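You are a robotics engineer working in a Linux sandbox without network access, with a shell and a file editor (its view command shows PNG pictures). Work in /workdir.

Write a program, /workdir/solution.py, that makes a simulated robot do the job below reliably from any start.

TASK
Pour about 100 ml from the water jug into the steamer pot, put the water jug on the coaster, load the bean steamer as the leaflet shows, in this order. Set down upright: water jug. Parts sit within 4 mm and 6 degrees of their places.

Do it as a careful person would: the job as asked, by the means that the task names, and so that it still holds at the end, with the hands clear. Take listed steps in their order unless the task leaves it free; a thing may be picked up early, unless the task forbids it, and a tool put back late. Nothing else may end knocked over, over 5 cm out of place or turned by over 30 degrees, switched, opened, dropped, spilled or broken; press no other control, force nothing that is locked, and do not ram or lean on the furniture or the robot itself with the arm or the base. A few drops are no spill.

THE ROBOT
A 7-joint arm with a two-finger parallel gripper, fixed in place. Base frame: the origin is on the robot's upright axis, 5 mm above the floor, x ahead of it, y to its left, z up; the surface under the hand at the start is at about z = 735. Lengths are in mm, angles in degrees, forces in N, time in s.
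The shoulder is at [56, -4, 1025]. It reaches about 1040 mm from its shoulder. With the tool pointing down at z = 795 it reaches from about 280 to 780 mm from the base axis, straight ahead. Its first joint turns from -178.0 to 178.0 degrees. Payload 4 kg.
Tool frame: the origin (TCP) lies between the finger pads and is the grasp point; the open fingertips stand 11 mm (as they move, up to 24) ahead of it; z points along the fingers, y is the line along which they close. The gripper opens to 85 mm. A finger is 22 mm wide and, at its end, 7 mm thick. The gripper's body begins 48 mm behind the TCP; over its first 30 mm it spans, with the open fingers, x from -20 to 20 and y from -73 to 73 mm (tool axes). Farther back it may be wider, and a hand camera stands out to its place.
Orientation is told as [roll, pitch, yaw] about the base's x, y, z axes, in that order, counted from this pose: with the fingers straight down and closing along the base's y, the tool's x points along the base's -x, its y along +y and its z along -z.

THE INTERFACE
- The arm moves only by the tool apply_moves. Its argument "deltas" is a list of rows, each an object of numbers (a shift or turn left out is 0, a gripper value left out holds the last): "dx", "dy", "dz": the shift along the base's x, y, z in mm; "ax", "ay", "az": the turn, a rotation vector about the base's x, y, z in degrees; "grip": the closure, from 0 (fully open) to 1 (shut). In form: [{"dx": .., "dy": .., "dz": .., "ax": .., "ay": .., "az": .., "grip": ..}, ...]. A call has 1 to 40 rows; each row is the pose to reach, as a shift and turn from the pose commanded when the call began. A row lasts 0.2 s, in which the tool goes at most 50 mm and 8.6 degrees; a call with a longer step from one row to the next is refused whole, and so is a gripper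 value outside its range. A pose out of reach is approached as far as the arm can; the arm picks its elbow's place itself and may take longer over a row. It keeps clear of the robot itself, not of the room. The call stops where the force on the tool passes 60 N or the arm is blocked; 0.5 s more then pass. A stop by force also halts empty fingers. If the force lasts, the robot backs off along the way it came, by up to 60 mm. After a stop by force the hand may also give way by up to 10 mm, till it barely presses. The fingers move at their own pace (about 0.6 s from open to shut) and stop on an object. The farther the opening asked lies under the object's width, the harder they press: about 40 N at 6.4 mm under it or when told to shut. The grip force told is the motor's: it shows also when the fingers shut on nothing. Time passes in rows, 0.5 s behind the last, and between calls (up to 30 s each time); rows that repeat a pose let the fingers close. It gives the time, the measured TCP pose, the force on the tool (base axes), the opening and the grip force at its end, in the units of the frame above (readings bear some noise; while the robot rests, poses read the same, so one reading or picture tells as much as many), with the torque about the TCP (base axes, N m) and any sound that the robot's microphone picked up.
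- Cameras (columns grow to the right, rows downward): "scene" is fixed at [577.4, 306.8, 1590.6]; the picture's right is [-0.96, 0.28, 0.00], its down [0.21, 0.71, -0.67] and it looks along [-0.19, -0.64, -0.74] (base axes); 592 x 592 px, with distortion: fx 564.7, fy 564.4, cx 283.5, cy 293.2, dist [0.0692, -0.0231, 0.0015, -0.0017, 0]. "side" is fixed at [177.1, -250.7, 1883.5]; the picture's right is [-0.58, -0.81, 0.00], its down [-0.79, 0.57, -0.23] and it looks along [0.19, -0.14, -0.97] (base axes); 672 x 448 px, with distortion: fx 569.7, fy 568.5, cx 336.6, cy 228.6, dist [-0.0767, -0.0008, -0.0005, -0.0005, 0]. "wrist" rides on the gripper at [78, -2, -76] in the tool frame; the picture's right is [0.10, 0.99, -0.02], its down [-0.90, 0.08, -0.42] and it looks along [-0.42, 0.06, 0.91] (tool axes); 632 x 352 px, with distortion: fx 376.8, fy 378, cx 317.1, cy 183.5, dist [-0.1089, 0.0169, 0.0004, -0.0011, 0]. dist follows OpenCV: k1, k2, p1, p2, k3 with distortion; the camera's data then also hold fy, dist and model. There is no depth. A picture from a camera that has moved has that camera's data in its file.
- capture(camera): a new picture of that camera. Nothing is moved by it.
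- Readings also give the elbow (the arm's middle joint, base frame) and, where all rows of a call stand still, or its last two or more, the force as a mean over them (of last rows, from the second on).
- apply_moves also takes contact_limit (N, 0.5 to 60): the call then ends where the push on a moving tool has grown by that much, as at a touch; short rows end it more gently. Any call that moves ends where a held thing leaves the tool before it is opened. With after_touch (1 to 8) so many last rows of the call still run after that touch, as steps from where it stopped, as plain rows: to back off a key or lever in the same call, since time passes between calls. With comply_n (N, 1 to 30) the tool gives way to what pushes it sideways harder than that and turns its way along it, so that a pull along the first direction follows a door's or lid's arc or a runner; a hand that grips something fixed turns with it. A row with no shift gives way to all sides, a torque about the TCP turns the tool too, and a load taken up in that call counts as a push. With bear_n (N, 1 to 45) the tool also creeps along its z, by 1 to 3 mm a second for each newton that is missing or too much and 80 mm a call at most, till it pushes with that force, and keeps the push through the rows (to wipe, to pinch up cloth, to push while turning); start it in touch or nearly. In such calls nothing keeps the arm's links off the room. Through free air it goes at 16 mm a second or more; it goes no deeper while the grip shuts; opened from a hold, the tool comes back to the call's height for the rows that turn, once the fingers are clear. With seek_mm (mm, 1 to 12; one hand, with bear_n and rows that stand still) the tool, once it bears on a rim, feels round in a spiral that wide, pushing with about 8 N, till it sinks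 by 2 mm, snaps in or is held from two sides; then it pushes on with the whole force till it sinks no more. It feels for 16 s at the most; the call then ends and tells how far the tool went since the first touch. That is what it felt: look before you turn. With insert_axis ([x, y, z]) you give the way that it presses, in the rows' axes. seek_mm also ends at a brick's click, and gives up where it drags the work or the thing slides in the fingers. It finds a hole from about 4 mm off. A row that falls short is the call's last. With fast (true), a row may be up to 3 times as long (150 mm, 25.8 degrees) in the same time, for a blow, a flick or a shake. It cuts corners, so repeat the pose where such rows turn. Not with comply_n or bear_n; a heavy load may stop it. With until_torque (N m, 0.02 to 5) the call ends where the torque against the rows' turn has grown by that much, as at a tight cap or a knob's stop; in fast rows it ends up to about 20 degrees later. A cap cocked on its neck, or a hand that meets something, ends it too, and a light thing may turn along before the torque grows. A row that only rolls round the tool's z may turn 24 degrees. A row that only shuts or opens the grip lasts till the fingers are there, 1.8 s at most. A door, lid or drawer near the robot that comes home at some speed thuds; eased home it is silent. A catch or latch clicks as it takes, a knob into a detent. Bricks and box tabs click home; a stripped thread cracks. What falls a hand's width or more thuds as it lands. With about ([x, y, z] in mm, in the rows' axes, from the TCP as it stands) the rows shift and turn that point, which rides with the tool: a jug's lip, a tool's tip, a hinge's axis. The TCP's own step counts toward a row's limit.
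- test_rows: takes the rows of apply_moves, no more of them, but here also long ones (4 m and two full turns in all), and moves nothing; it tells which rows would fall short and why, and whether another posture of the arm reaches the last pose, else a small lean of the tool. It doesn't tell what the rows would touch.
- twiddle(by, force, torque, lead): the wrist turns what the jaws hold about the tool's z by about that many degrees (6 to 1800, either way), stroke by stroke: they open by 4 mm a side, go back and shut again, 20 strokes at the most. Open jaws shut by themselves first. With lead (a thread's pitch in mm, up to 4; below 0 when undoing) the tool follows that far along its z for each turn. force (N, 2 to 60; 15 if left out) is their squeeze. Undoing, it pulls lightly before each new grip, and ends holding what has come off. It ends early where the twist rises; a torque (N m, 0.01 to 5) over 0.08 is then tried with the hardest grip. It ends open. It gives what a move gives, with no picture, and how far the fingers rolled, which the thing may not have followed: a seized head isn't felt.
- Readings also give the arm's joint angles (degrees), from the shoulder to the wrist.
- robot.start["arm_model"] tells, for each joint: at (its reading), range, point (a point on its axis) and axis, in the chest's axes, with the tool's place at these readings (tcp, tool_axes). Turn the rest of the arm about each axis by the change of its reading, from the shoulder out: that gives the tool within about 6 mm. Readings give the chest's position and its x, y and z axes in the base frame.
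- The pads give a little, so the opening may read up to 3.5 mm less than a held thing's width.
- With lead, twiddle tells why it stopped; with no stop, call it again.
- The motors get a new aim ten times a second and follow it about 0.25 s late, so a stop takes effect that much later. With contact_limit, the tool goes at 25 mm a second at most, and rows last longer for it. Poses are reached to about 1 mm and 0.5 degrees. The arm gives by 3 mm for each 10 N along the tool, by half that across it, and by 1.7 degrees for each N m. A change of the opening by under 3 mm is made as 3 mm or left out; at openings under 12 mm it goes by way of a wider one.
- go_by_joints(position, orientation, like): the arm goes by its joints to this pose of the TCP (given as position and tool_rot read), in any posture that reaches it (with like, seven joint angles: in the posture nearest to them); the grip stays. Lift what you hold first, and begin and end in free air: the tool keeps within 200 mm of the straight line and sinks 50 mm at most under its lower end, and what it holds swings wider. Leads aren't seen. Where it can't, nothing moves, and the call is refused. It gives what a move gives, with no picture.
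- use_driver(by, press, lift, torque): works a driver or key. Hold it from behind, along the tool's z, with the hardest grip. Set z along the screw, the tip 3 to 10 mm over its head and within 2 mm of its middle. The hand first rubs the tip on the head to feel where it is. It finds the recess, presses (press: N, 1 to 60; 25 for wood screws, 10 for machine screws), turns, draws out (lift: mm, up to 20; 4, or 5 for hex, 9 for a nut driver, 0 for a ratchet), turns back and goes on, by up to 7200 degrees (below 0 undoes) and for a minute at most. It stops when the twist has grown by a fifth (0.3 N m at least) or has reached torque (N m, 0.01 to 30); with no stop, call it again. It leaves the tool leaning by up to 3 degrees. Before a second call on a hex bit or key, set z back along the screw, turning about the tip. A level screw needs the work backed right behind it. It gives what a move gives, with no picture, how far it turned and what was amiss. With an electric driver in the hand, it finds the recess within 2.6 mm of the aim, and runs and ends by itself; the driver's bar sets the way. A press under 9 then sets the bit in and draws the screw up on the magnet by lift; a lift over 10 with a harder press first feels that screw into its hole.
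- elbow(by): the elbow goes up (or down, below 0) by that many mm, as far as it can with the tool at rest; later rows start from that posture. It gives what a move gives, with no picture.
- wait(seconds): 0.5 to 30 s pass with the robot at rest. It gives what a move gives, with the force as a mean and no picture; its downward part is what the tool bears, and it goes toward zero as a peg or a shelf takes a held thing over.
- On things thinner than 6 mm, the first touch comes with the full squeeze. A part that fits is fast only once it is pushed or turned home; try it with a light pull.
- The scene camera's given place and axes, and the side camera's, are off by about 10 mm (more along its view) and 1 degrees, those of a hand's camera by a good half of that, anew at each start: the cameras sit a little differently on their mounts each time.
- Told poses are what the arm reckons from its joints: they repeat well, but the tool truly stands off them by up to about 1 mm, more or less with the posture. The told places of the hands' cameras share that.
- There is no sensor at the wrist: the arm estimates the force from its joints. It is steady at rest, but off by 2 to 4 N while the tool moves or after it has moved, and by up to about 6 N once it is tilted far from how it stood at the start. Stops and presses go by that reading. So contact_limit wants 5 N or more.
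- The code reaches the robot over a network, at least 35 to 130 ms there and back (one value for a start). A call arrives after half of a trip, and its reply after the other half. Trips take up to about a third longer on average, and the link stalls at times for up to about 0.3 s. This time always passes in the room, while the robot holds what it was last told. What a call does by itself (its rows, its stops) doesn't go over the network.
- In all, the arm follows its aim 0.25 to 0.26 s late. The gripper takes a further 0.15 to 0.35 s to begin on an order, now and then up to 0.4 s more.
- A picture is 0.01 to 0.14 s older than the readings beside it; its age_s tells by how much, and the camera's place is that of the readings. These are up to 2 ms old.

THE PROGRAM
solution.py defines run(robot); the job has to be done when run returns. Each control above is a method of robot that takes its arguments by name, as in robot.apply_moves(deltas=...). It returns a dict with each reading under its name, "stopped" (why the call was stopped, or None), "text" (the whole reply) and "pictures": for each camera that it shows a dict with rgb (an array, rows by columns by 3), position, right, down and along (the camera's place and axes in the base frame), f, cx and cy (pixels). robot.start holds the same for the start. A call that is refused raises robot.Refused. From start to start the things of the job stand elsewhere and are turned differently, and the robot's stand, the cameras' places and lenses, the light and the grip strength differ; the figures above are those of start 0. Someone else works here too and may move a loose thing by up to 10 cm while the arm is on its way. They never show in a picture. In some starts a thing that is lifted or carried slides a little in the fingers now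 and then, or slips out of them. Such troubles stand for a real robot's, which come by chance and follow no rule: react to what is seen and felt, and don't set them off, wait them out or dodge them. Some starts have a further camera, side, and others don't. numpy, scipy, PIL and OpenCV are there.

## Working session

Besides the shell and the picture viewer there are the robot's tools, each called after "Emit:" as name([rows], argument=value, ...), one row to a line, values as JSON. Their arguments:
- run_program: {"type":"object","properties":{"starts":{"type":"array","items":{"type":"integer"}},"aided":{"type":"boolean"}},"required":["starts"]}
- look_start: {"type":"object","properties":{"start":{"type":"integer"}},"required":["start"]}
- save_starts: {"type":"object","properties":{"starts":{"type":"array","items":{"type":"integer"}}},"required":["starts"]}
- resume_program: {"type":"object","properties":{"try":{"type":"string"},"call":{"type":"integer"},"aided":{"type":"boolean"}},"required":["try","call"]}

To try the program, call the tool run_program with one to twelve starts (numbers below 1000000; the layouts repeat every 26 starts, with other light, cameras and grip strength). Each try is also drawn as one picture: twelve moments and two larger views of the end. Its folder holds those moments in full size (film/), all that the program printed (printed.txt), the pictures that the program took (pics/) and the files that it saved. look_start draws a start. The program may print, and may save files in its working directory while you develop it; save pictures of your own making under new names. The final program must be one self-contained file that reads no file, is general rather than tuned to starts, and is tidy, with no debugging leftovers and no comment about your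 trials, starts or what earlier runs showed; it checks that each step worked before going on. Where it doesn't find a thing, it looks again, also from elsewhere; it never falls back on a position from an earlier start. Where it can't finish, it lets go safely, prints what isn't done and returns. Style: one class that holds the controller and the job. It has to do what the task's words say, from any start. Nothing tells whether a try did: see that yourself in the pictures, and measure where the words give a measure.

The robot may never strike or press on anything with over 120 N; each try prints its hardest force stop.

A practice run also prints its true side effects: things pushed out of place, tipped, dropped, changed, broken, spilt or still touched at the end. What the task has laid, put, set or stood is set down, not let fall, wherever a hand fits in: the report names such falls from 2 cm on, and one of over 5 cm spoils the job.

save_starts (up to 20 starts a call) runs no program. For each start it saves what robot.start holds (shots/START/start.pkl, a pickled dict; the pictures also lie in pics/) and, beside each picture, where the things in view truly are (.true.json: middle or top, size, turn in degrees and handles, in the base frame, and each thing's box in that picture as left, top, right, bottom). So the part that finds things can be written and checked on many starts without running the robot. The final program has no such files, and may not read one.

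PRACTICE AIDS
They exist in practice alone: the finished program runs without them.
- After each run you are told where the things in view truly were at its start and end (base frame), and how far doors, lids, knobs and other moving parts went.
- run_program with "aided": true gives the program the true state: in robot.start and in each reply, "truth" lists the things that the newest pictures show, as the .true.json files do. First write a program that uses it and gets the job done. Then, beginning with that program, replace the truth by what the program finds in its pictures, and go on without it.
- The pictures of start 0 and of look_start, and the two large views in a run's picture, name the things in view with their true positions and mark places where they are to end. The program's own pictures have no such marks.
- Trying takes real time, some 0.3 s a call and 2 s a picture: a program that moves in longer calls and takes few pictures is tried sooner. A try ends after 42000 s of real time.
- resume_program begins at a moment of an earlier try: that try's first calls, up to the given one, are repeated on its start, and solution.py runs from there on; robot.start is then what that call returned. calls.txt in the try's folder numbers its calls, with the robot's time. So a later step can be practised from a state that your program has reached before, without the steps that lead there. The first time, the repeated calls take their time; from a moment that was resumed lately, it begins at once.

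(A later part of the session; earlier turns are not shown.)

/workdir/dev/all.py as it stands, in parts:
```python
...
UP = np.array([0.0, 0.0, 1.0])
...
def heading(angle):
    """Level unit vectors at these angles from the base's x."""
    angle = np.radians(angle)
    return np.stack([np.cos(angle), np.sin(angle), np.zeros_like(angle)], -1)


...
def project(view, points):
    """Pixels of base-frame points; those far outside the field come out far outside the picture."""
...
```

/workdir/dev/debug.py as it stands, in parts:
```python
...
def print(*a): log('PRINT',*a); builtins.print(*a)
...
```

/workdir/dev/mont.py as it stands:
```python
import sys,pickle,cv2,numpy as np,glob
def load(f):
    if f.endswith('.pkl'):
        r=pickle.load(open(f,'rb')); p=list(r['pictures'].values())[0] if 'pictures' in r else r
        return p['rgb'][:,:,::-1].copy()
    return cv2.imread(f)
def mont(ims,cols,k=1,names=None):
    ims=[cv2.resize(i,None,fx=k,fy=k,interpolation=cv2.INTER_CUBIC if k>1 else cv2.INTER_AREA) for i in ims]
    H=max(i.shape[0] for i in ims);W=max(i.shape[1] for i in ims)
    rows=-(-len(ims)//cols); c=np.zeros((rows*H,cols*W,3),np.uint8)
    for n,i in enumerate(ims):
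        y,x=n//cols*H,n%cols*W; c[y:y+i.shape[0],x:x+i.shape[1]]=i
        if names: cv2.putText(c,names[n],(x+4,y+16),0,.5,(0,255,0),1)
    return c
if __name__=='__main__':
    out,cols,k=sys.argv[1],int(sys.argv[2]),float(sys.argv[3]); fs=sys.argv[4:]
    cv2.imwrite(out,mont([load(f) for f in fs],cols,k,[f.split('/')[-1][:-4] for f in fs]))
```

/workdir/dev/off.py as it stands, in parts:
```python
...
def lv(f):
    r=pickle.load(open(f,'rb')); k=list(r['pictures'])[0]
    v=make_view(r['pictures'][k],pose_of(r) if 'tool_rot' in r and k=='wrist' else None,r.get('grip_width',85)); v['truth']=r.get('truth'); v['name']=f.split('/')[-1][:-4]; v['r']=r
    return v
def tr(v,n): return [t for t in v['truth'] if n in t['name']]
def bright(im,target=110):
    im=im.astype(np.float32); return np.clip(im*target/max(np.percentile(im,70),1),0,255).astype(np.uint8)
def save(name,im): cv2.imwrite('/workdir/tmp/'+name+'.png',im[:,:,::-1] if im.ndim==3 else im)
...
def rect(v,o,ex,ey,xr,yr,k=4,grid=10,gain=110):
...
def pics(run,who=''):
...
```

View /workdir/start0/pics/000_scene.png

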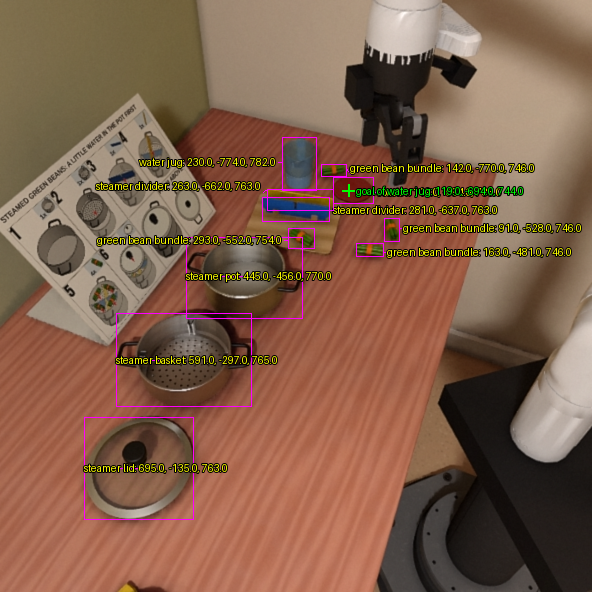

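```bash
cd /workdir && dev/lg 011_start12 'pour|park|  =' 230 | sed -n 1,130p
```

```text
 = calibrate_camera calibrate ([13.5 0.8 -8.1 -0.1 0. -0.1], [604. 102.6 740.2], [0.5 1. 0.7 1.1 0.7 0.9 0.9 0.4]) 
 = calibrate_camera fit_basket <[604.2 102.6 736.2] 3.8 q1.00> 
 = inspect_round lid (<[639.2 340.3 736.2] 0.0 q0.72>, view) err [ 0.2 0.3 -0.8] -6.0 tilt 0
 = inspect_round fit_basket None 
 = inspect_round pot (<[657.7 -97.2 736.2] 5.2 q0.52>, view) err [-0.3 0.8 -0.8] 0.2 tilt 0
 = inspect_round fit_basket None 
 = inspect_round pot (<[657.6 -97.2 736.2] 5.2 q0.57>, view) err [-0.4 0.8 -0.8] 0.2 tilt 0
 = inspect_divider settle <[ 557.4 -299.4 784.2] 5.5 q0.78> moved [ 0.2 -0.8 0. ] 0.5
 = inspect_divider blue divider (<[ 557.4 -299.4 784.2] 5.5 q0.78>, view) err [-0.6 0.6 -0.8] 0.5 tilt 0
 = inspect_divider settle <[ 561.4 -341.3 784.2] 5.5 q0.69> moved [0.4 0.6 0. ] 0.5
 = inspect_divider yellow divider (<[ 561.4 -341.3 784.2] 5.5 q0.69>, view) err [-0.6 0.7 -0.8] 0.5 tilt 0
 = inspect_round jug (<[ 637.3 -475.6 736.2] 269.2 q0.42>, view) err [ 0.1 0.1 -0.8] 0.2 tilt 0
 = inspect_round coaster (<[ 495.6 -453.7 736.2] 0.0 q0.61>, view) err [-0.4 0.3 -0.8] -6.0 tilt 0
 = inspect_bundle settle <[ 342.9 -245.5 750.2] 80.7 q0.68> moved [0.9 0.8 0. ] 0.7
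 = inspect_bundle first bundle (<[ 342.9 -245.5 750.2] 80.7 q0.68>, view) err [-0.1 0.5 2.2] 0.7 tilt 0
 = inspect_bundle settle <[ 462.6 -223.1 750.2] 166.2 q0.66> moved [ 0.6 -1.8 0. ] -3.8
 = inspect_bundle second bundle (<[ 462.6 -223.1 750.2] 166.2 q0.66>, view) err [-0.4 -0.1 -5.8] -0.8 tilt 0
 = inspect_bundle settle <[ 683.8 -225. 750.2] -0.3 q0.67> moved [ 0.3 -0.7 0. ] -0.3
 = inspect_bundle third bundle (<[ 683.8 -225. 750.2] -0.3 q0.67>, view) err [-0.2 -0. 2.2] 0.7 tilt 0
 = inspect_bundle settle <[ 773.7 -344.4 750.2] 169.7 q0.68> moved [-1.3 -0.6 0. ] -0.3
 = inspect_bundle fourth bundle (<[ 773.7 -344.4 750.2] 169.7 q0.68>, view) err [-0.3 0.6 2.2] -0.3 tilt 0
===== 2 pour the water call 93
#94 pour/locate/inspect_round/look/picture_from/travel/glide t 154.5 [725.1, -322.3, 951.1] [-0.1, 22.7, 154.6] F [-0.8, 1.4, 0.1] w 85.3 0.1 q [-20, 48, 13, 55, -13, 55, 7] 
#95 pour/locate/inspect_round/look/picture_from/travel/sweep t 157.0 [604.6, -92.0, 970.8] [0.3, 22.8, 170.6] F [-0.8, 1.0, 0.5] w 85.3 0.0 q [-1, 22, 11, 98, -7, 37, 7] 
#96 PIC25 pour/locate/inspect_round/look/picture_from/snap
 = inspect_round fit_basket None 
 = inspect_round pot (<[657.6 -97.3 736.2] 5.3 q0.56>, view) err [-0.4 0.7 -0.8] 0.3 tilt 0
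#97 pour/take_jug/locate/inspect_round/look/picture_from/travel/sweep t 160.2 [457.3, -418.9, 950.4] [-0.4, 22.5, 133.9] F [-1.0, 1.6, -0.7] w 85.3 0.1 q [-33, 27, 19, 95, -17, 37, 15] 
#98 pour/take_jug/locate/inspect_round/look/picture_from/travel/raise_elbow t 161.2 [457.5, -418.4, 950.5] [-0.4, 22.5, 134.0] F [-1.1, 1.8, -0.7] w 85.3 0.1 q [-33, 27, 19, 95, -17, 37, 15] 
#99 pour/take_jug/locate/inspect_round/look/picture_from/travel/glide t 162.8 [456.3, -419.2, 895.9] [0.1, 22.4, 133.6] F [-2.3, 0.4, 2.0] w 85.3 0.0 q [-35, 31, 17, 99, -19, 28, 17] 
#100 PIC26 pour/take_jug/locate/inspect_round/look/picture_from/snap
 = inspect_round coaster (<[ 495.6 -453.6 736.2] 0.0 q0.61>, view) err [-0.4 0.4 -0.8] -6.0 tilt 0
 = choose first bundle (180, 0, 0) 
 = choose second bundle (180, 0, 0) 
 = choose third bundle (-90, 0, 0) 
 = choose fourth bundle (180, 20, 0) 
#101 pour/take_jug/inspect_jug/locate/inspect_round/look/picture_from/travel/glide t 164.5 [456.8, -418.6, 951.5] [0.1, 22.5, 133.7] F [-1.4, 0.5, 0.9] w 85.3 0.1 q [-33, 27, 20, 95, -16, 37, 14] 
#102 pour/take_jug/inspect_jug/locate/inspect_round/look/picture_from/travel/sweep t 166.3 [594.7, -445.6, 950.6] [0.3, 22.4, 140.4] F [-1.6, 1.9, 0.3] w 85.3 0.1 q [-29, 42, 19, 67, -18, 50, 11] 
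#103 pour/take_jug/inspect_jug/locate/inspect_round/look/picture_from/travel/raise_elbow t 167.3 [594.3, -445.6, 951.0] [0.2, 22.5, 140.4] F [-1.7, 2.0, 0.5] w 85.3 0.1 q [-30, 42, 19, 67, -18, 50, 11] 
#104 pour/take_jug/inspect_jug/locate/inspect_round/look/picture_from/travel/glide t 168.3 [594.5, -445.8, 925.8] [-0.2, 22.4, 140.7] F [-0.6, 1.6, 1.8] w 85.3 0.0 q [-30, 43, 18, 69, -19, 46, 13] 
#105 PIC27 pour/take_jug/inspect_jug/locate/inspect_round/look/picture_from/snap
 = inspect_round jug (<[ 637.2 -475.6 736.2] 269.3 q0.42>, view) err [ 0. 0.1 -0.8] 0.3 tilt 0
#106 pour/take_jug/inspect_jug/look/picture_from/travel/glide t 169.9 [594.4, -445.5, 951.2] [-0.2, 22.4, 140.7] F [-1.5, 0.8, -0.4] w 85.3 0.1 q [-30, 42, 19, 67, -18, 50, 12] 
#107 pour/take_jug/inspect_jug/look/picture_from/travel/sweep t 172.3 [541.3, -480.1, 951.7] [0.4, 46.6, -179.2] F [-1.2, 1.2, -0.2] w 85.3 0.1 q [-80, 47, -35, 80, -25, 35, 79] 
#108 pour/take_jug/inspect_jug/look/picture_from/travel/raise_elbow t 173.8 [541.2, -480.0, 951.2] [0.3, 46.5, -179.3] F [-1.8, 1.6, -0.1] w 85.3 0.1 q [-73, 44, -21, 80, -41, 40, 90] 
#109 pour/take_jug/inspect_jug/look/picture_from/travel/glide t 175.4 [541.2, -481.1, 873.7] [0.3, 46.5, -179.4] F [-2.0, 0.4, -0.1] w 85.3 0.1 q [-76, 52, -25, 83, -43, 31, 99] 
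#110 PIC28 pour/take_jug/inspect_jug/look/picture_from/snap
 = inspect_jug settle <[ 637.7 -475.6 736.1] 268.4 q0.37> moved [ 0.4 -0. -0.1] -0.9
 = inspect_jug water_level (39.00, 0.24) 
 = inspect_jug water_volume 121.20 
#111 pour/take_jug/turn_jug/grip_jug/take/set_opening t 176.7 [541.7, -480.7, 873.9] [0.3, 46.5, -179.3] F [-2.2, 0.8, -0.1] w 85.3 0.0 q [-75, 51, -25, 83, -43, 31, 98] 
#112 pour/take_jug/turn_jug/grip_jug/take/travel/glide t 178.3 [540.6, -480.5, 951.4] [0.3, 46.4, -179.3] F [-2.1, 1.7, -0.5] w 85.3 0.1 q [-74, 44, -21, 80, -40, 40, 89] 
#113 pour/take_jug/turn_jug/grip_jug/take/travel/go_by_joints t 183.9 [588.0, -439.9, 901.0] [-0.2, 65.8, 144.2] F [-4.1, 1.4, -0.5] w 85.3 0.0 q [-42, 44, 0, 114, 9, -45, -4] 
#114 pour/take_jug/turn_jug/grip_jug/take/travel/glide t 185.5 [588.3, -441.6, 826.7] [0.0, 66.2, 144.4] F [-3.5, 1.8, -0.6] w 85.3 0.2 q [-42, 55, 1, 113, 8, -55, -2] 
#115 PIC29 pour/take_jug/turn_jug/grip_jug/take/snap
#116 pour/take_jug/turn_jug/grip_jug/take/glide t 187.1 [601.0, -447.8, 820.8] [0.0, 66.1, 144.4] F [-5.6, 2.2, -0.4] w 85.3 0.0 q [-41, 57, 1, 110, 8, -54, -3] 
#117 pour/take_jug/turn_jug/grip_jug/take/glide t 190.6 [632.9, -473.3, 802.4] [0.0, 66.1, 143.8] F [-4.3, 2.5, 0.5] w 85.3 0.1 q [-41, 61, 1, 101, 7, -49, -3] 
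#118 pour/take_jug/turn_jug/grip_jug/take/set_opening t 192.8 [633.0, -473.2, 804.0] [-0.1, 66.2, 143.8] F [-3.7, 2.1, 3.2] w 77.1 52.7 q [-41, 60, 1, 101, 7, -49, -3] 
 = take jug None <[ 638. -475.9 736.2] 269.3 q0.35>err [ 0.8 -0.2 -0.8] 0.3 tilt 0
#119 pour/take_jug/turn_jug/glide t 194.5 [632.9, -472.5, 812.4] [-0.1, 66.0, 143.8] F [-4.2, 2.3, -4.0] w 77.1 52.2 q [-41, 59, 1, 102, 7, -48, -3] 
#120 pour/take_jug/turn_jug/glide t 197.5 [634.9, -471.2, 814.0] [-0.3, 66.2, 113.0] F [-4.3, 2.5, -2.5] w 77.1 52.0 q [-16, 62, 13, 92, -55, -40, 14] 
#121 pour/take_jug/turn_jug/lower/glide t 200.9 [634.1, -471.1, 803.8] [-0.2, 66.3, 113.1] F [-3.4, 2.5, 4.2] w 77.1 52.5 q [-16, 63, 12, 92, -55, -41, 13] 
 = lower -0.20 
#122 pour/take_jug/turn_jug/release/set_opening t 202.8 [634.0, -471.1, 803.7] [-0.1, 66.2, 113.2] F [-3.6, 2.8, 0.6] w 85.3 0.1 q [-16, 63, 12, 92, -55, -41, 14] 
#123 pour/take_jug/turn_jug/release/glide t 205.2 [611.5, -419.6, 824.7] [-0.1, 66.2, 113.3] F [-3.8, 1.9, -0.5] w 85.3 0.1 q [-12, 58, 12, 101, -56, -45, 11] 
#124 pour/take_jug/inspect_jug/locate/inspect_round/look/picture_from/travel/glide t 206.9 [611.9, -420.0, 901.2] [-0.1, 66.2, 113.2] F [-4.9, 2.0, -1.1] w 85.3 0.0 q [-11, 49, 13, 102, -62, -40, 21] 
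#125 pour/take_jug/inspect_jug/locate/inspect_round/look/picture_from/travel/sweep t 209.9 [594.8, -445.3, 951.0] [0.3, 22.6, 140.7] F [-1.6, 1.5, 1.4] w 85.3 0.0 q [-18, 46, 45, 68, -42, 56, 25] 
#126 pour/take_jug/inspect_jug/locate/inspect_round/look/picture_from/travel/raise_elbow t 211.7 [595.1, -445.2, 951.9] [0.2, 22.6, 140.7] F [-1.1, 1.3, 1.0] w 85.3 0.0 q [-30, 42, 19, 67, -18, 50, 11] 
#127 pour/take_jug/inspect_jug/locate/inspect_round/look/picture_from/travel/glide t 213.2 [594.4, -445.7, 925.4] [0.3, 22.5, 140.7] F [-1.2, 0.1, 1.7] w 85.3 0.1 q [-30, 43, 18, 70, -18, 46, 12] 
#128 PIC30 pour/take_jug/inspect_jug/locate/inspect_round/look/picture_from/snap
 = inspect_round jug (<[ 635.6 -476.3 736.2] 238.6 q0.42>, view) err [-0.4 1.1 -0.8] 0.6 tilt 0
#129 pour/take_jug/grip_jug/take/set_opening t 215.0 [594.3, -445.8, 925.4] [0.3, 22.5, 140.7] F [-1.3, 0.1, 1.8] w 19.6 0.1 q [-30, 43, 18, 70, -18, 46, 12] 
#130 pour/take_jug/grip_jug/take/travel/glide t 216.0 [594.1, -445.8, 951.0] [0.3, 22.5, 140.7] F [-1.3, 1.0, 0.7] w 19.6 0.1 q [-30, 42, 19, 67, -18, 49, 11] 
#131 pour/take_jug/grip_jug/take/travel/go_by_joints t 221.7 [543.0, -496.7, 901.0] [-6.7, 65.9, 142.3] F [-3.7, 1.3, 0.2] w 19.6 0.1 q [-56, 46, 0, 110, 33, -45, -16] 
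#132 pour/take_jug/grip_jug/take/travel/glide t 223.5 [542.8, -496.9, 816.0] [-7.9, 65.9, 141.2] F [-3.2, 1.5, -0.2] w 19.6 0.1 q [-55, 58, 0, 109, 29, -54, -11] 
#133 PIC31 pour/take_jug/grip_jug/take/snap
#134 pour/take_jug/grip_jug/take/glide t 225.1 [556.1, -502.8, 810.9] [-7.9, 65.8, 141.8] F [-4.5, 3.1, -0.8] w 19.6 0.0 q [-55, 59, 0, 106, 30, -53, -11] 
#135 pour/take_jug/grip_jug/take/glide t 228.5 [591.8, -524.7, 793.1] [-6.7, 65.8, 142.3] F [-4.1, 3.0, 0.0] w 19.6 0.1 q [-53, 63, 0, 97, 28, -48, -13] 
#136 pour/take_jug/grip_jug/take/set_opening t 229.8 [591.8, -524.6, 793.2] [-7.1, 65.8, 142.0] F [-4.1, 3.3, 0.0] w 9.9 54.0 q [-53, 63, 0, 97, 28, -48, -13] 
 = take jug None <[ 637. -476.6 736.2] 238.6 q0.30>err [ 1. 0.8 -0.8] 0.6 tilt 0
#137 pour/take_jug/glide t 231.8 [592.0, -524.8, 822.4] [-6.8, 65.8, 142.3] F [-3.7, 2.9, -3.3] w 9.9 53.6 q [-53, 59, 0, 98, 29, -46, -14] 
#138 pour/glance/travel/glide t 234.0 [591.8, -524.7, 901.6] [-6.8, 65.8, 142.3] F [-3.2, 2.1, -3.9] w 9.9 53.6 q [-54, 49, -2, 100, 33, -38, -19] 
#139 pour/glance/travel/sweep t 242.3 [586.4, 126.1, 945.1] [-7.5, 65.7, 137.5] F [-4.0, 1.9, -2.5] w 9.9 53.8 q [43, 39, 0, 113, -91, -63, 26] 
#140 PIC32 pour/glance/snap
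 = jug_in_hand <[635.7 170.3 888.2] -125.1 q0.32> 
#141 pour/travel/sweep t 246.7 [605.5, -163.5, 901.6] [-7.2, 65.6, 144.0] F [-3.3, 2.8, -2.2] w 9.9 53.4 q [0, 41, 8, 135, -20, -60, -7] 
#142 pour/travel/glide t 247.7 [605.7, -161.7, 898.0] [-6.6, 66.1, 144.6] F [-4.1, 2.4, -1.9] w 9.9 53.8 q [0, 42, 8, 135, -20, -61, -7] 
#143 PIC33 pour/snap
 = pour settle <[656.6 -97. 736.2] 5.3 q0.21> moved [-1. 0.3 0. ] 0.0
#144 pour t 252.1 [610.3, -151.9, 908.8] [69.9, 37.5, -150.0] F [-5.8, 1.5, -2.8] w 9.9 53.9 q [30, 51, 27, 125, -58, -52, 45] 
#145 pour t 260.0 [610.4, -152.4, 909.0] [70.0, 37.4, -150.5] F [-5.3, 2.6, -2.3] w 9.9 53.7 q [31, 51, 28, 124, -59, -51, 46] 
#146 pour t 264.6 [604.8, -163.2, 898.4] [-6.9, 66.1, 144.6] F [-3.5, 1.4, -2.6] w 9.9 53.7 q [1, 42, 9, 135, -19, -61, -9] 
#147 pour t 267.3 [604.8, -163.1, 898.3] [-6.7, 66.1, 144.8] F [-3.5, 1.5, -2.5] w 9.9 53.2 q [1, 42, 9, 135, -19, -61, -8] 
#148 PIC34 pour/snap
#149 park_jug/glance/travel/sweep t 270.7 [573.3, -231.9, 945.5] [-8.0, 65.6, 100.2] F [-3.2, 1.6, -2.0] w 9.9 53.8 q [17, 40, 19, 111, -95, -50, 28] 
#150 park_jug/glance/travel/raise_elbow t 272.1 [573.4, -232.9, 946.0] [-7.7, 65.7, 100.6] F [-4.9, 1.8, -1.1] w 9.9 53.6 q [7, 39, 4, 111, -91, -59, 28] 
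#151 PIC35 park_jug/glance/snap
 = jug_in_hand <[ 639.3 -226.3 889. ] -162.3 q0.32> 
#152 park_jug/travel/sweep t 276.5 [442.9, -492.6, 900.4] [-6.8, 65.5, 132.1] F [-4.1, 2.1, -1.4] w 9.9 54.1 q [-57, 42, 6, 125, 26, -56, -13] 
#153 park_jug/travel/glide t 278.5 [442.6, -493.8, 829.5] [-8.7, 65.9, 130.8] F [-3.7, 0.7, -1.4] w 9.9 54.0 q [-57, 54, 6, 123, 24, -66, -9] 
#154 park_jug/lower/glide t 283.3 [442.4, -494.0, 799.0] [-8.6, 65.8, 131.5] F [-4.4, 2.4, 1.2] w 9.9 53.5 q [-58, 59, 6, 122, 24, -69, -8] STOP touch r21
 = lower -0.18 
#155 park_jug/release/set_opening t 284.5 [442.4, -494.0, 798.9] [-7.3, 65.9, 132.6] F [-4.0, 1.9, 0.2] w 18.8 0.0 q [-57, 59, 6, 122, 23, -69, -8] 
#156 park_jug/release/glide t 287.0 [399.8, -458.8, 823.3] [-7.3, 65.9, 132.6] F [-4.5, 1.7, -0.5] w 18.8 0.1 q [-60, 56, 7, 132, 27, -76, -5] 
#157 park_jug/locate/inspect_round/look/picture_from/travel/glide t 288.6 [400.3, -458.6, 901.5] [-7.3, 65.5, 132.6] F [-3.9, 2.4, -0.8] w 18.8 0.0 q [-60, 41, 7, 133, 30, -63, -11] 
#158 park_jug/locate/inspect_round/look/picture_from/travel/go_by_joints t 294.5 [456.7, -418.3, 950.8] [0.0, 22.4, 133.8] F [-1.4, 1.2, 1.9] w 18.8 0.0 q [-46, 26, 0, 94, 0, 36, 0] 
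#159 park_jug/locate/inspect_round/look/picture_from/travel/glide t 295.5 [456.7, -418.1, 931.1] [0.0, 22.7, 133.8] F [-1.6, 1.4, 1.2] w 18.8 0.2 q [-46, 28, 0, 96, 0, 32, 0] 
#160 park_jug/locate/inspect_round/look/picture_from/set_opening t 297.1 [456.7, -418.3, 931.7] [0.0, 22.8, 133.8] F [-1.4, 1.2, 1.1] w 85.3 0.0 q [-46, 28, 0, 96, 0, 32, 0] 
#161 PIC36 park_jug/locate/inspect_round/look/picture_from/snap
 = inspect_round jug (<[ 494.4 -453.7 742.2] 229.8 q0.45>, view) err [-1. 0.7 -0.8] 0.8 tilt 0
 = park_jug settle <[ 495.4 -453.1 736.2] 0.0 q0.34> moved [-0.1 0.5 0. ] 0.0
 = inspect_round fit_basket None 
 = inspect_round pot (<[657.7 -97.1 736.2] 5.2 q0.56>, view) err [-0.3 0.9 -0.8] 0.2 tilt 0
 = choose first bundle (180, 0, 0) 
 = choose second bundle (180, 0, 0) 
 = choose third bundle (-90, -10, 0) 
 = choose fourth bundle (180, 20, 0) 
 = inspect_basket fit_basket <[603.8 102.4 736.2] 3.7 q1.00> 
 = inspect_basket basket (<[603.8 102.4 736.2] 3.7 q1.00>, view) err [-0.2 0.4 -0.8] -0.3 tilt 0
 = choose basket (135, -90, 0) 
 = take basket None <[604.1 102.6 736.2] 3.8 q0.93>err [ 0.1 0.6 -0.8] -0.2 tilt 0
 = lower 0.05 
 = inspect_basket fit_basket <[658.2 -96. 796.2] 5.4 q0.99> 
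 = inspect_basket basket (<[658.2 -96. 796.2] 5.4 q0.99>, view) err [-0.8 0. -0.8] 0.4 tilt 0
 = inspect_divider settle <[ 557.7 -299.5 784.2] 5.5 q0.78> moved [ 0.4 -0.2 0. ] 0.5
 = inspect_divider blue divider (<[ 557.7 -299.5 784.2] 5.5 q0.78>, view) err [-0.3 0.5 -0.8] 0.5 tilt 0
 = choose blue divider (0, 0) 
 = take blue divider None <[ 557.7 -299.5 784.2] 5.5 q0.78>err [-0.3 0.5 -0.8] 0.5 tilt 0
 = insert_divider fit_basket <[658.1 -95.9 796.2] 5.4 q0.80> 
 = lower -0.20 
```

View /workdir/runs/011_start12/film.png

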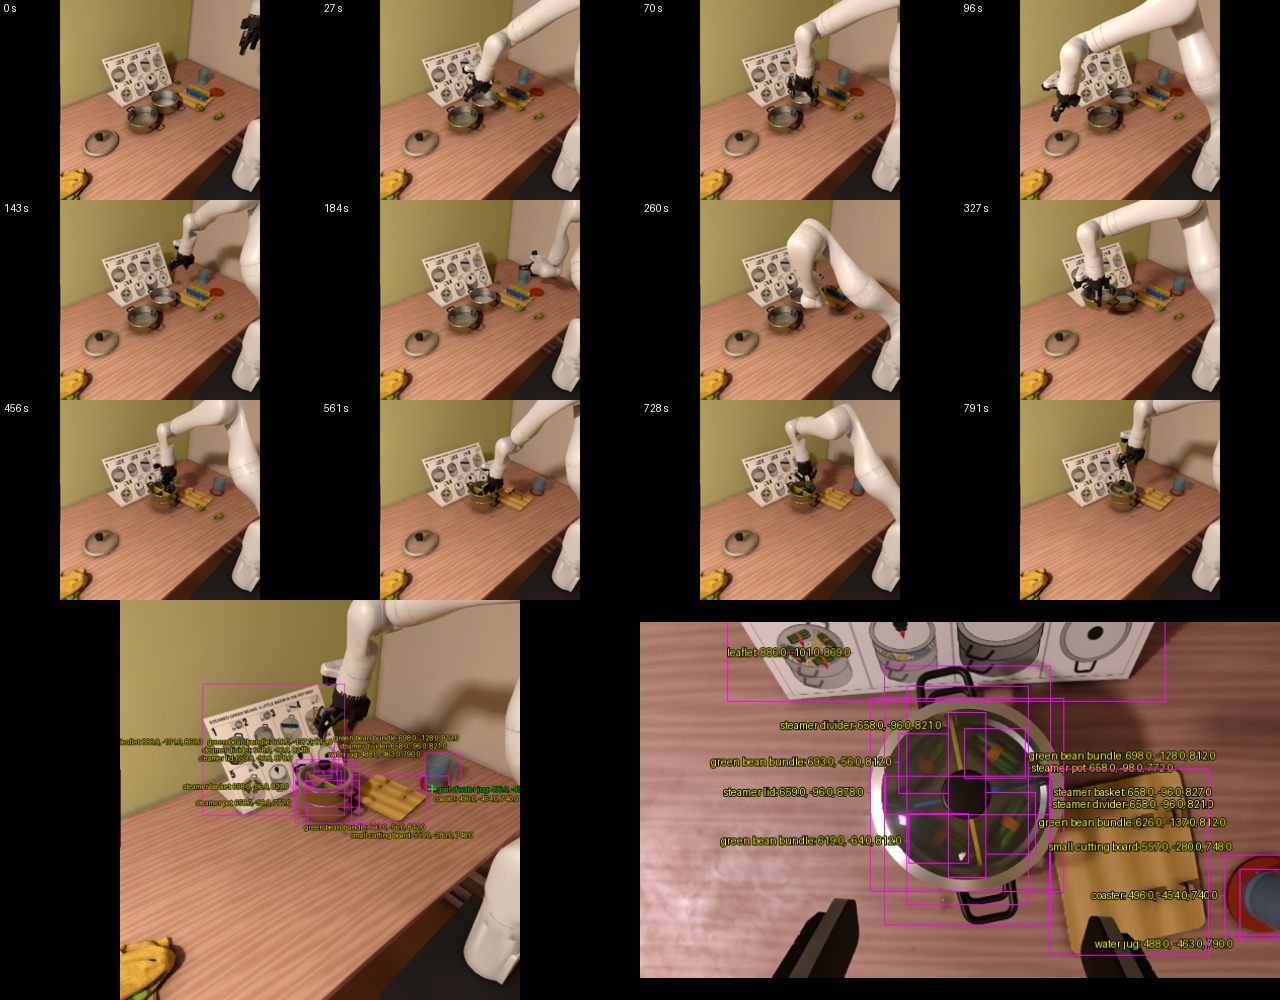

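```bash
cd /workdir && ls; ls tmp | head -50; cat > tmp/t.py <<'E'
exec(open('/workdir/dev/off.py').read())
V=pics('011*12')
for t in V[-1]['truth']: print(t)
for v in V: print(v['name'],end='; ')
E
python3 tmp/t.py
```

```text
dev
pics
runs
shots
solution.py
start0
tmp
a.png
b.png
ba.py
c.py
d.py
e.py
f.py
g.py
h.py
m.py
scene.png
side.png
wrist.png
{'name': 'water jug', 'centre': [488.0, -463.0, 790.0], 'size': [118.0, 80.0, 95.0], 'yaw': -131.0, 'tilt': 0, 'foot_top_z': [743.0, 838.0], 'handles': [[453.0, -503.0, 795.0]]}
{'name': 'steamer pot', 'centre': [658.0, -98.0, 772.0], 'size': [164.0, 238.0, 70.0], 'yaw': -85.0, 'tilt': 0, 'foot_top_z': [737.0, 807.0]}
{'name': 'coaster', 'centre': [496.0, -454.0, 740.0], 'size': [96.0, 96.0, 6.0], 'yaw': -84.0, 'tilt': 0, 'foot_top_z': [737.0, 743.0]}
{'name': 'steamer basket', 'centre': [658.0, -96.0, 827.0], 'size': [164.0, 240.0, 60.0], 'yaw': -84.0, 'tilt': 0, 'foot_top_z': [797.0, 857.0]}
{'name': 'steamer lid', 'centre': [659.0, -96.0, 878.0], 'size': [166.0, 166.0, 56.0], 'yaw': -123.0, 'tilt': 0, 'foot_top_z': [850.0, 906.0], 'handles': [[659.0, -96.0, 899.0]]}
{'name': 'steamer divider', 'centre': [658.0, -96.0, 821.0], 'size': [154.0, 4.0, 40.0], 'yaw': 96.0, 'tilt': 0, 'foot_top_z': [801.0, 841.0]}
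{'name': 'steamer divider', 'centre': [658.0, -96.0, 821.0], 'size': [154.0, 4.0, 40.0], 'yaw': -174.0, 'tilt': 0, 'foot_top_z': [801.0, 841.0]}
{'name': 'green bean bundle', 'centre': [619.0, -64.0, 812.0], 'size': [60.0, 25.0, 23.0], 'yaw': 49.0, 'tilt': 0, 'foot_top_z': [801.0, 823.0]}
{'name': 'green bean bundle', 'centre': [626.0, -137.0, 812.0], 'size': [60.0, 25.0, 23.0], 'yaw': -39.0, 'tilt': 0, 'foot_top_z': [801.0, 823.0]}
{'name': 'green bean bundle', 'centre': [693.0, -56.0, 812.0], 'size': [60.0, 25.0, 23.0], 'yaw': -40.0, 'tilt': 0, 'foot_top_z': [801.0, 823.0]}
{'name': 'green bean bundle', 'centre': [698.0, -128.0, 812.0], 'size': [60.0, 25.0, 23.0], 'yaw': 49.0, 'tilt': 0, 'foot_top_z': [801.0, 823.0]}
{'name': 'leaflet', 'centre': [886.0, -101.0, 869.0], 'size': [420.0, 193.0, 265.0], 'yaw': -93.0, 'tilt': 0, 'foot_top_z': [737.0, 1002.0]}
{'name': 'small cutting board', 'centre': [557.0, -280.0, 748.0], 'size': [170.0, 200.0, 22.0], 'yaw': -85.0, 'tilt': 0, 'foot_top_z': [737.0, 759.0]}
1 calibrate_camera; 2 calibrate_camera; 3 calibrate_camera; 4 calibrate_camera; 5 calibrate_camera; 6 calibrate_camera; 7 calibrate_camera; 8 calibrate_camera; 9 calibrate_camera; 10 calibrate_camera; 11 calibrate_camera; 12 calibrate_camera; 13 calibrate_camera; 14 find_things; 15 find_things; 16 find_things; 17 find_things; 18 find_things; 19 find_things; 20 find_things; 21 find_things; 22 find_things; 23 find_things; 24 find_things; 25 pour; 26 pour; 27 pour; 28 pour; 29 pour; 30 pour; 31 pour; 32 pour; 33 pour; 34 pour; 35 park_jug; 36 park_jug; 37 stack_basket; 38 stack_basket; 39 stack_basket; 40 stack_basket; 41 stack_basket; 42 stack_basket; 43 insert_divider; 44 insert_divider; 45 insert_divider; 46 insert_divider; 47 insert_divider; 48 insert_divider; 49 insert_divider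; 50 insert_divider; 51 load_bundle; 52 load_bundle; 53 load_bundle; 54 load_bundle; 55 load_bundle; 56 load_bundle; 57 load_bundle; 58 load_bundle; 59 load_bundle; 60 load_bundle; 61 load_bundle; 62 load_bundle; 63 load_bundle; 64 load_bundle; 65 load_bundle; 66 load_bundle; 67 load_bundle; 68 load_bundle; 69 load_bundle; 70 load_bundle; 71 close_lid; 72 close_lid; 73 close_lid; 74 close_lid; 75 close_lid; 
```

```bash
cd /workdir && cat > tmp/t.py <<'E'
exec(open('/workdir/dev/off.py').read())
V=pics('011*12')
# best view of the leaflet
L=tr(V[-1],'leaflet')[0];c=np.array(L['centre']);ex=heading(L['yaw'])
n=heading(L['yaw']+90)
best=[]
for v in V[:14]:
    p=project(v,c); best.append((np.linalg.norm(p-[316,176]),v['i'],np.linalg.norm(v['origin']-c)))
print(sorted(best)[:4])
v=V[sorted(best)[0][1]-1]
ey=n*np.sin(np.radians(27))+UP*np.cos(np.radians(27))
save('a',rect(v,c-25*n,ex,ey,(-220,220),(-160,160),k=3,grid=0,gain=200))
E
python3 tmp/t.py; ls pics | head -30; ls shots; grep -rl goal shots/*/pics/*.json | head -3; cat shots/0/pics/000_scene.true.json | head -c 1500
```

```text
[(np.float64(205.71472657788422), 3, np.float64(536.2776706147664)), (np.float64(275.9892887182648), 2, np.float64(572.0307159585051)), (np.float64(313.86903255885454), 4, np.float64(619.738799818117)), (np.float64(362.24086166066604), 12, np.float64(503.37156256586445))]
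0
1
10
11
12
13
14
15
2
3
4
5
6
7
8
9
{"time_s": 0.0, "things": [{"name": "water jug", "centre": [230.0, -774.0, 782.0], "size": [118.0, 80.0, 95.0], "yaw": -112.0, "tilt": 0, "foot_top_z": [735.0, 830.0], "handles": [[209.0, -823.0, 787.0]], "box": [282, 137, 316, 190]}, {"name": "steamer pot", "centre": [445.0, -456.0, 770.0], "size": [164.0, 238.0, 70.0], "yaw": -123.0, "tilt": 0, "foot_top_z": [735.0, 805.0], "box": [186, 237, 302, 318]}, {"name": "coaster", "centre": [119.0, -694.0, 738.0], "size": [96.0, 96.0, 6.0], "yaw": -101.0, "tilt": 0, "foot_top_z": [735.0, 741.0], "box": [333, 177, 373, 203]}, {"name": "steamer basket", "centre": [591.0, -297.0, 765.0], "size": [164.0, 240.0, 60.0], "yaw": -108.0, "tilt": 0, "foot_top_z": [735.0, 795.0], "box": [116, 313, 251, 406]}, {"name": "steamer lid", "centre": [695.0, -135.0, 763.0], "size": [166.0, 166.0, 56.0], "yaw": -127.0, "tilt": 0, "foot_top_z": [735.0, 791.0], "handles": [[695.0, -135.0, 784.0]], "box": [84, 417, 193, 519]}, {"name": "steamer divider", "centre": [281.0, -637.0, 763.0], "size": [154.0, 4.0, 40.0], "yaw": 150.0, "tilt": 0, "foot_top_z": [743.0, 783.0], "box": [262, 197, 329, 221]}, {"name": "steamer divider", "centre": [263.0, -662.0, 763.0], "size": [154.0, 4.0, 40.0], "yaw": 150.0, "tilt": 0, "foot_top_z": [743.0, 783.0], "box": [267, 189, 333, 210]}, {"name": "green bean bundle", "centre": [91.0, -528.0, 746.0], "size": [60.0, 25.0, 23.0], "yaw": -101.0, "tilt": 0, "foot_top_z": [735.0, 757.0], "box": [384, 218, 399, 241]}, {"name": "
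```

View /workdir/tmp/a.png

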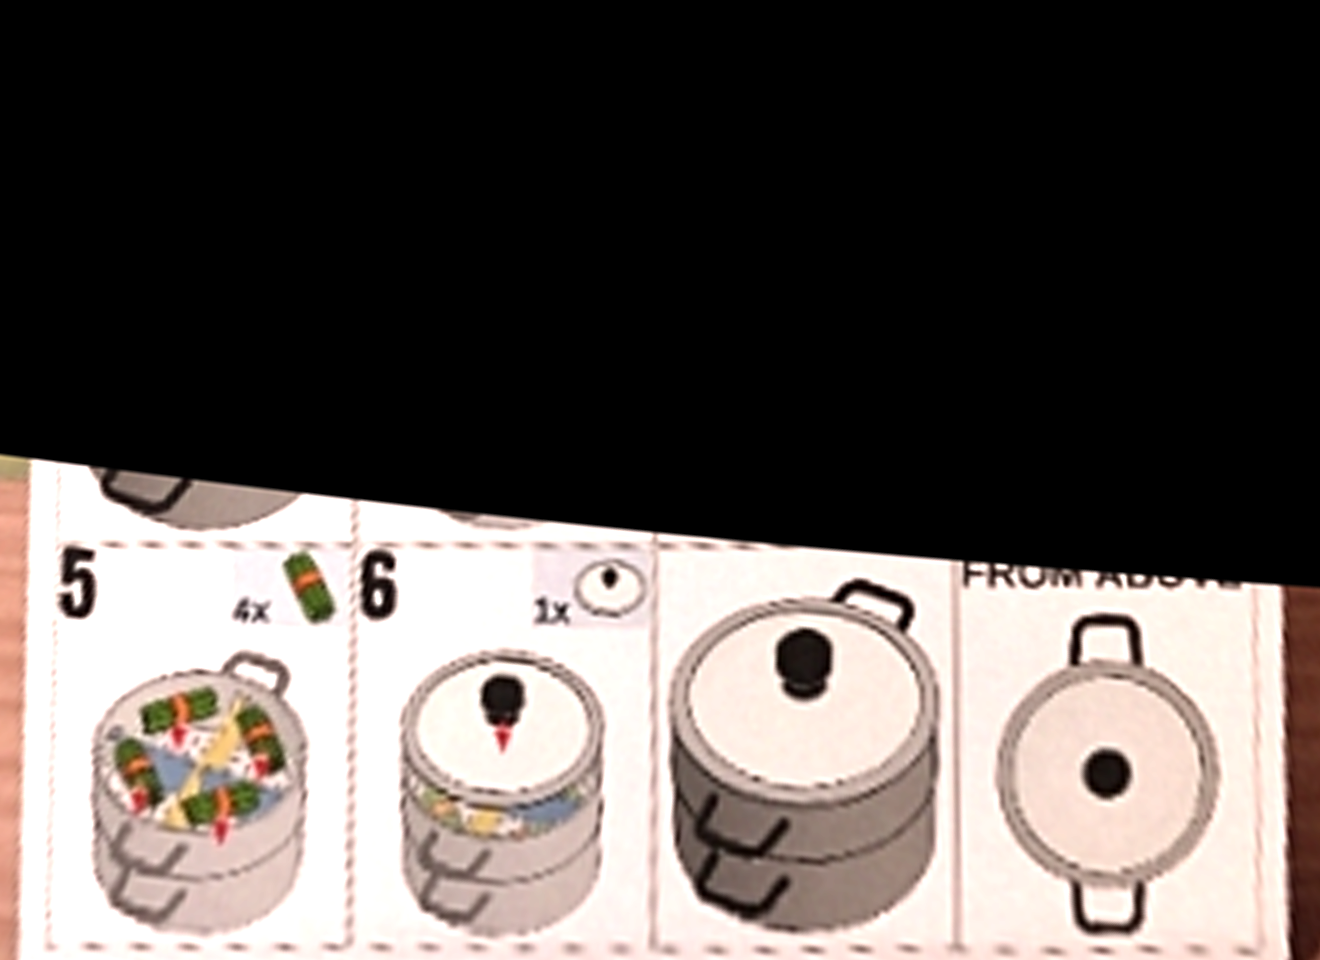

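```bash
cd /workdir && ls runs/002_start12 runs/002_start12/pics runs/003_start29; cat dev/run1.py; python3 -c "
import json;d=json.load(open('shots/0/pics/000_scene.true.json'));print([k for k in d]);print([t['name'] for t in d['things']])"
```

```text
runs/002_start12:
calls.txt
film
film.png
pics
printed.txt
solution.py
v00_leaf.pkl
v01_leaf.pkl
v02_leaf.pkl
v03_basket.pkl
v04_basket.pkl
v05_basket.pkl
v06_lid.pkl
v07_lid.pkl
v08_pot.pkl
v09_potside.pkl
v10_div.pkl
v11_div.pkl
v12_jug.pkl
v13_jug.pkl
v14_jug.pkl
v15_div.pkl
v16_div.pkl

runs/002_start12/pics:
000_scene.json
000_scene.png
000_side.json
000_side.png
000_wrist.json
000_wrist.png
003_wrist.json
003_wrist.png
006_wrist.json
006_wrist.png
008_wrist.json
008_wrist.png
010_wrist.json
010_wrist.png
013_wrist.json
013_wrist.png
015_wrist.json
015_wrist.png
018_wrist.json
018_wrist.png
020_wrist.json
020_wrist.png
023_wrist.json
023_wrist.png
025_wrist.json
025_wrist.png
028_wrist.json
028_wrist.png
030_wrist.json
030_wrist.png
032_wrist.json
032_wrist.png
035_wrist.json
035_wrist.png
037_wrist.json
037_wrist.png
040_wrist.json
040_wrist.png
042_wrist.json
042_wrist.png

runs/003_start29:
calls.txt
film
film.png
pics
printed.txt
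solution.py
v00_cal.pkl
def run(robot):
    b=B(robot)
    pot,bas,lid,jug=b.C('pot'),b.C('basket'),b.C('lid'),b.C('jug')
    dv=np.mean([t['centre'] for t in b.T('divider')],0)
    b.home(az_of(pot))
    a=az_of(bas)
    b.look(bas,400,a,name='cal')
    b.look(bas,280,a+80,10,name='cal')
    b.look(bas,280,a+150,0,name='cal')
    b.look(bas,250,a,55,name='cal')
    b.look(bas,280,a-80,10,name='cal')
    b.look(bas,280,a-150,0,name='cal')
    b.look(bas,220,a,25,name='cal')
    b.look(bas,260,a,-5,name='cal')
    b.look(lid,250,az_of(lid),name='lid')
    b.look(pot,250,az_of(pot),name='pot')
    b.look(dv,250,az_of(dv),name='div')
    y=b.T('divider')[0]['yaw']
    b.look(dv,230,az_of(dv)+wrap(y+90-az_of(dv)+45,180)-45,70,name='div')
    b.look(jug,240,az_of(jug),name='jug')
    b.look(jug,220,az_of(jug),50,name='jug')
    b.look(jug,220,az_of(jug),70,name='jug')
    b.look(jug,230,az_of(jug)+35,80,name='jug')
    b.look(jug,300,az_of(jug),25,name='jug')
    for w in (60,40,25,10,0):
        b.grip(w); b.show('g%d'%w)
    b.snap('shut')
['time_s', 'things']
['water jug', 'steamer pot', 'coaster', 'steamer basket', 'steamer lid', 'steamer divider', 'steamer divider', 'green bean bundle', 'green bean bundle', 'green bean bundle', 'green bean bundle']
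```

```bash
cd /workdir && ls runs/*/*leaf*; cat > tmp/t.py <<'E'
exec(open('/workdir/dev/off.py').read())
F=sorted(glob.glob('/workdir/runs/*/*leaf*.pkl'))
V=[lv(f) for f in F]
save('a',np.vstack([np.hstack([v['rgb'] for v in V[i:i+2]]+[V[0]['rgb']*0]*(2-len(V[i:i+2]))) for i in range(0,len(V),2)]))
E
python3 tmp/t.py
```

```text
runs/002_start12/v00_leaf.pkl
runs/002_start12/v01_leaf.pkl
runs/002_start12/v02_leaf.pkl
runs/007_start29/v00_leaf.pkl
runs/007_start29/v01_leaf.pkl
```

View /workdir/tmp/a.png

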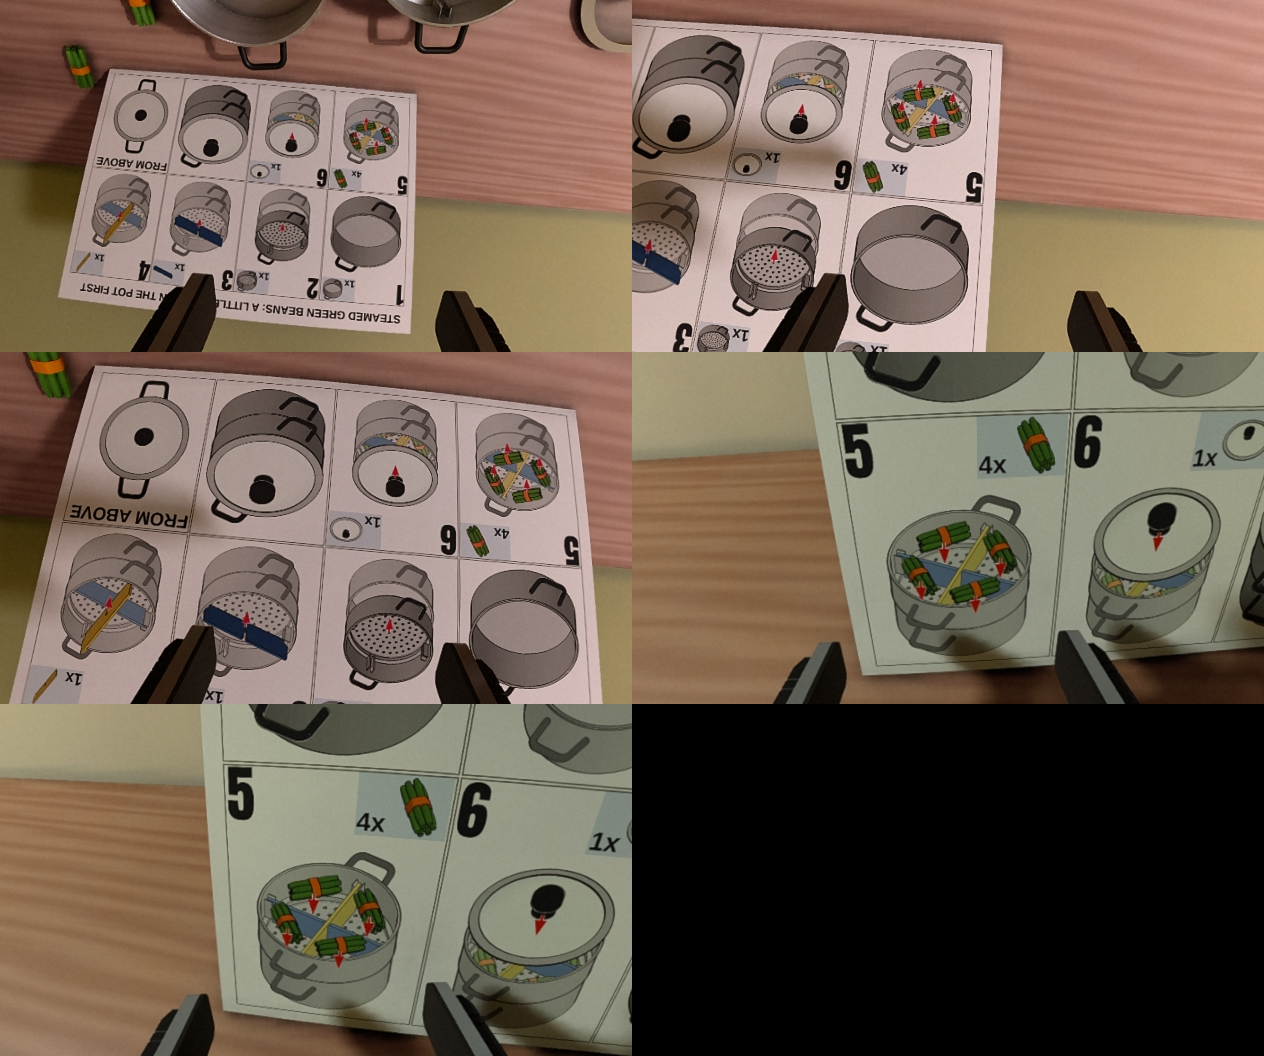

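```bash
cd /workdir && cat > tmp/t.py <<'E'
exec(open('/workdir/dev/off.py').read())
v=lv('/workdir/runs/007_start29/v01_leaf.pkl')
src=np.float32([[222,768-704],[457,779-704],[410,1015-704],[235,999-704]])
H=cv2.getPerspectiveTransform(src,np.float32([[0,0],[1000,0],[1000,1290],[0,1290]]))
im=cv2.warpPerspective(v['rgb'],H,(1000,1290),flags=cv2.INTER_CUBIC)
save('a',bright(im[350:1250],200))
E
python3 tmp/t.py
```

```text
(no output)
```

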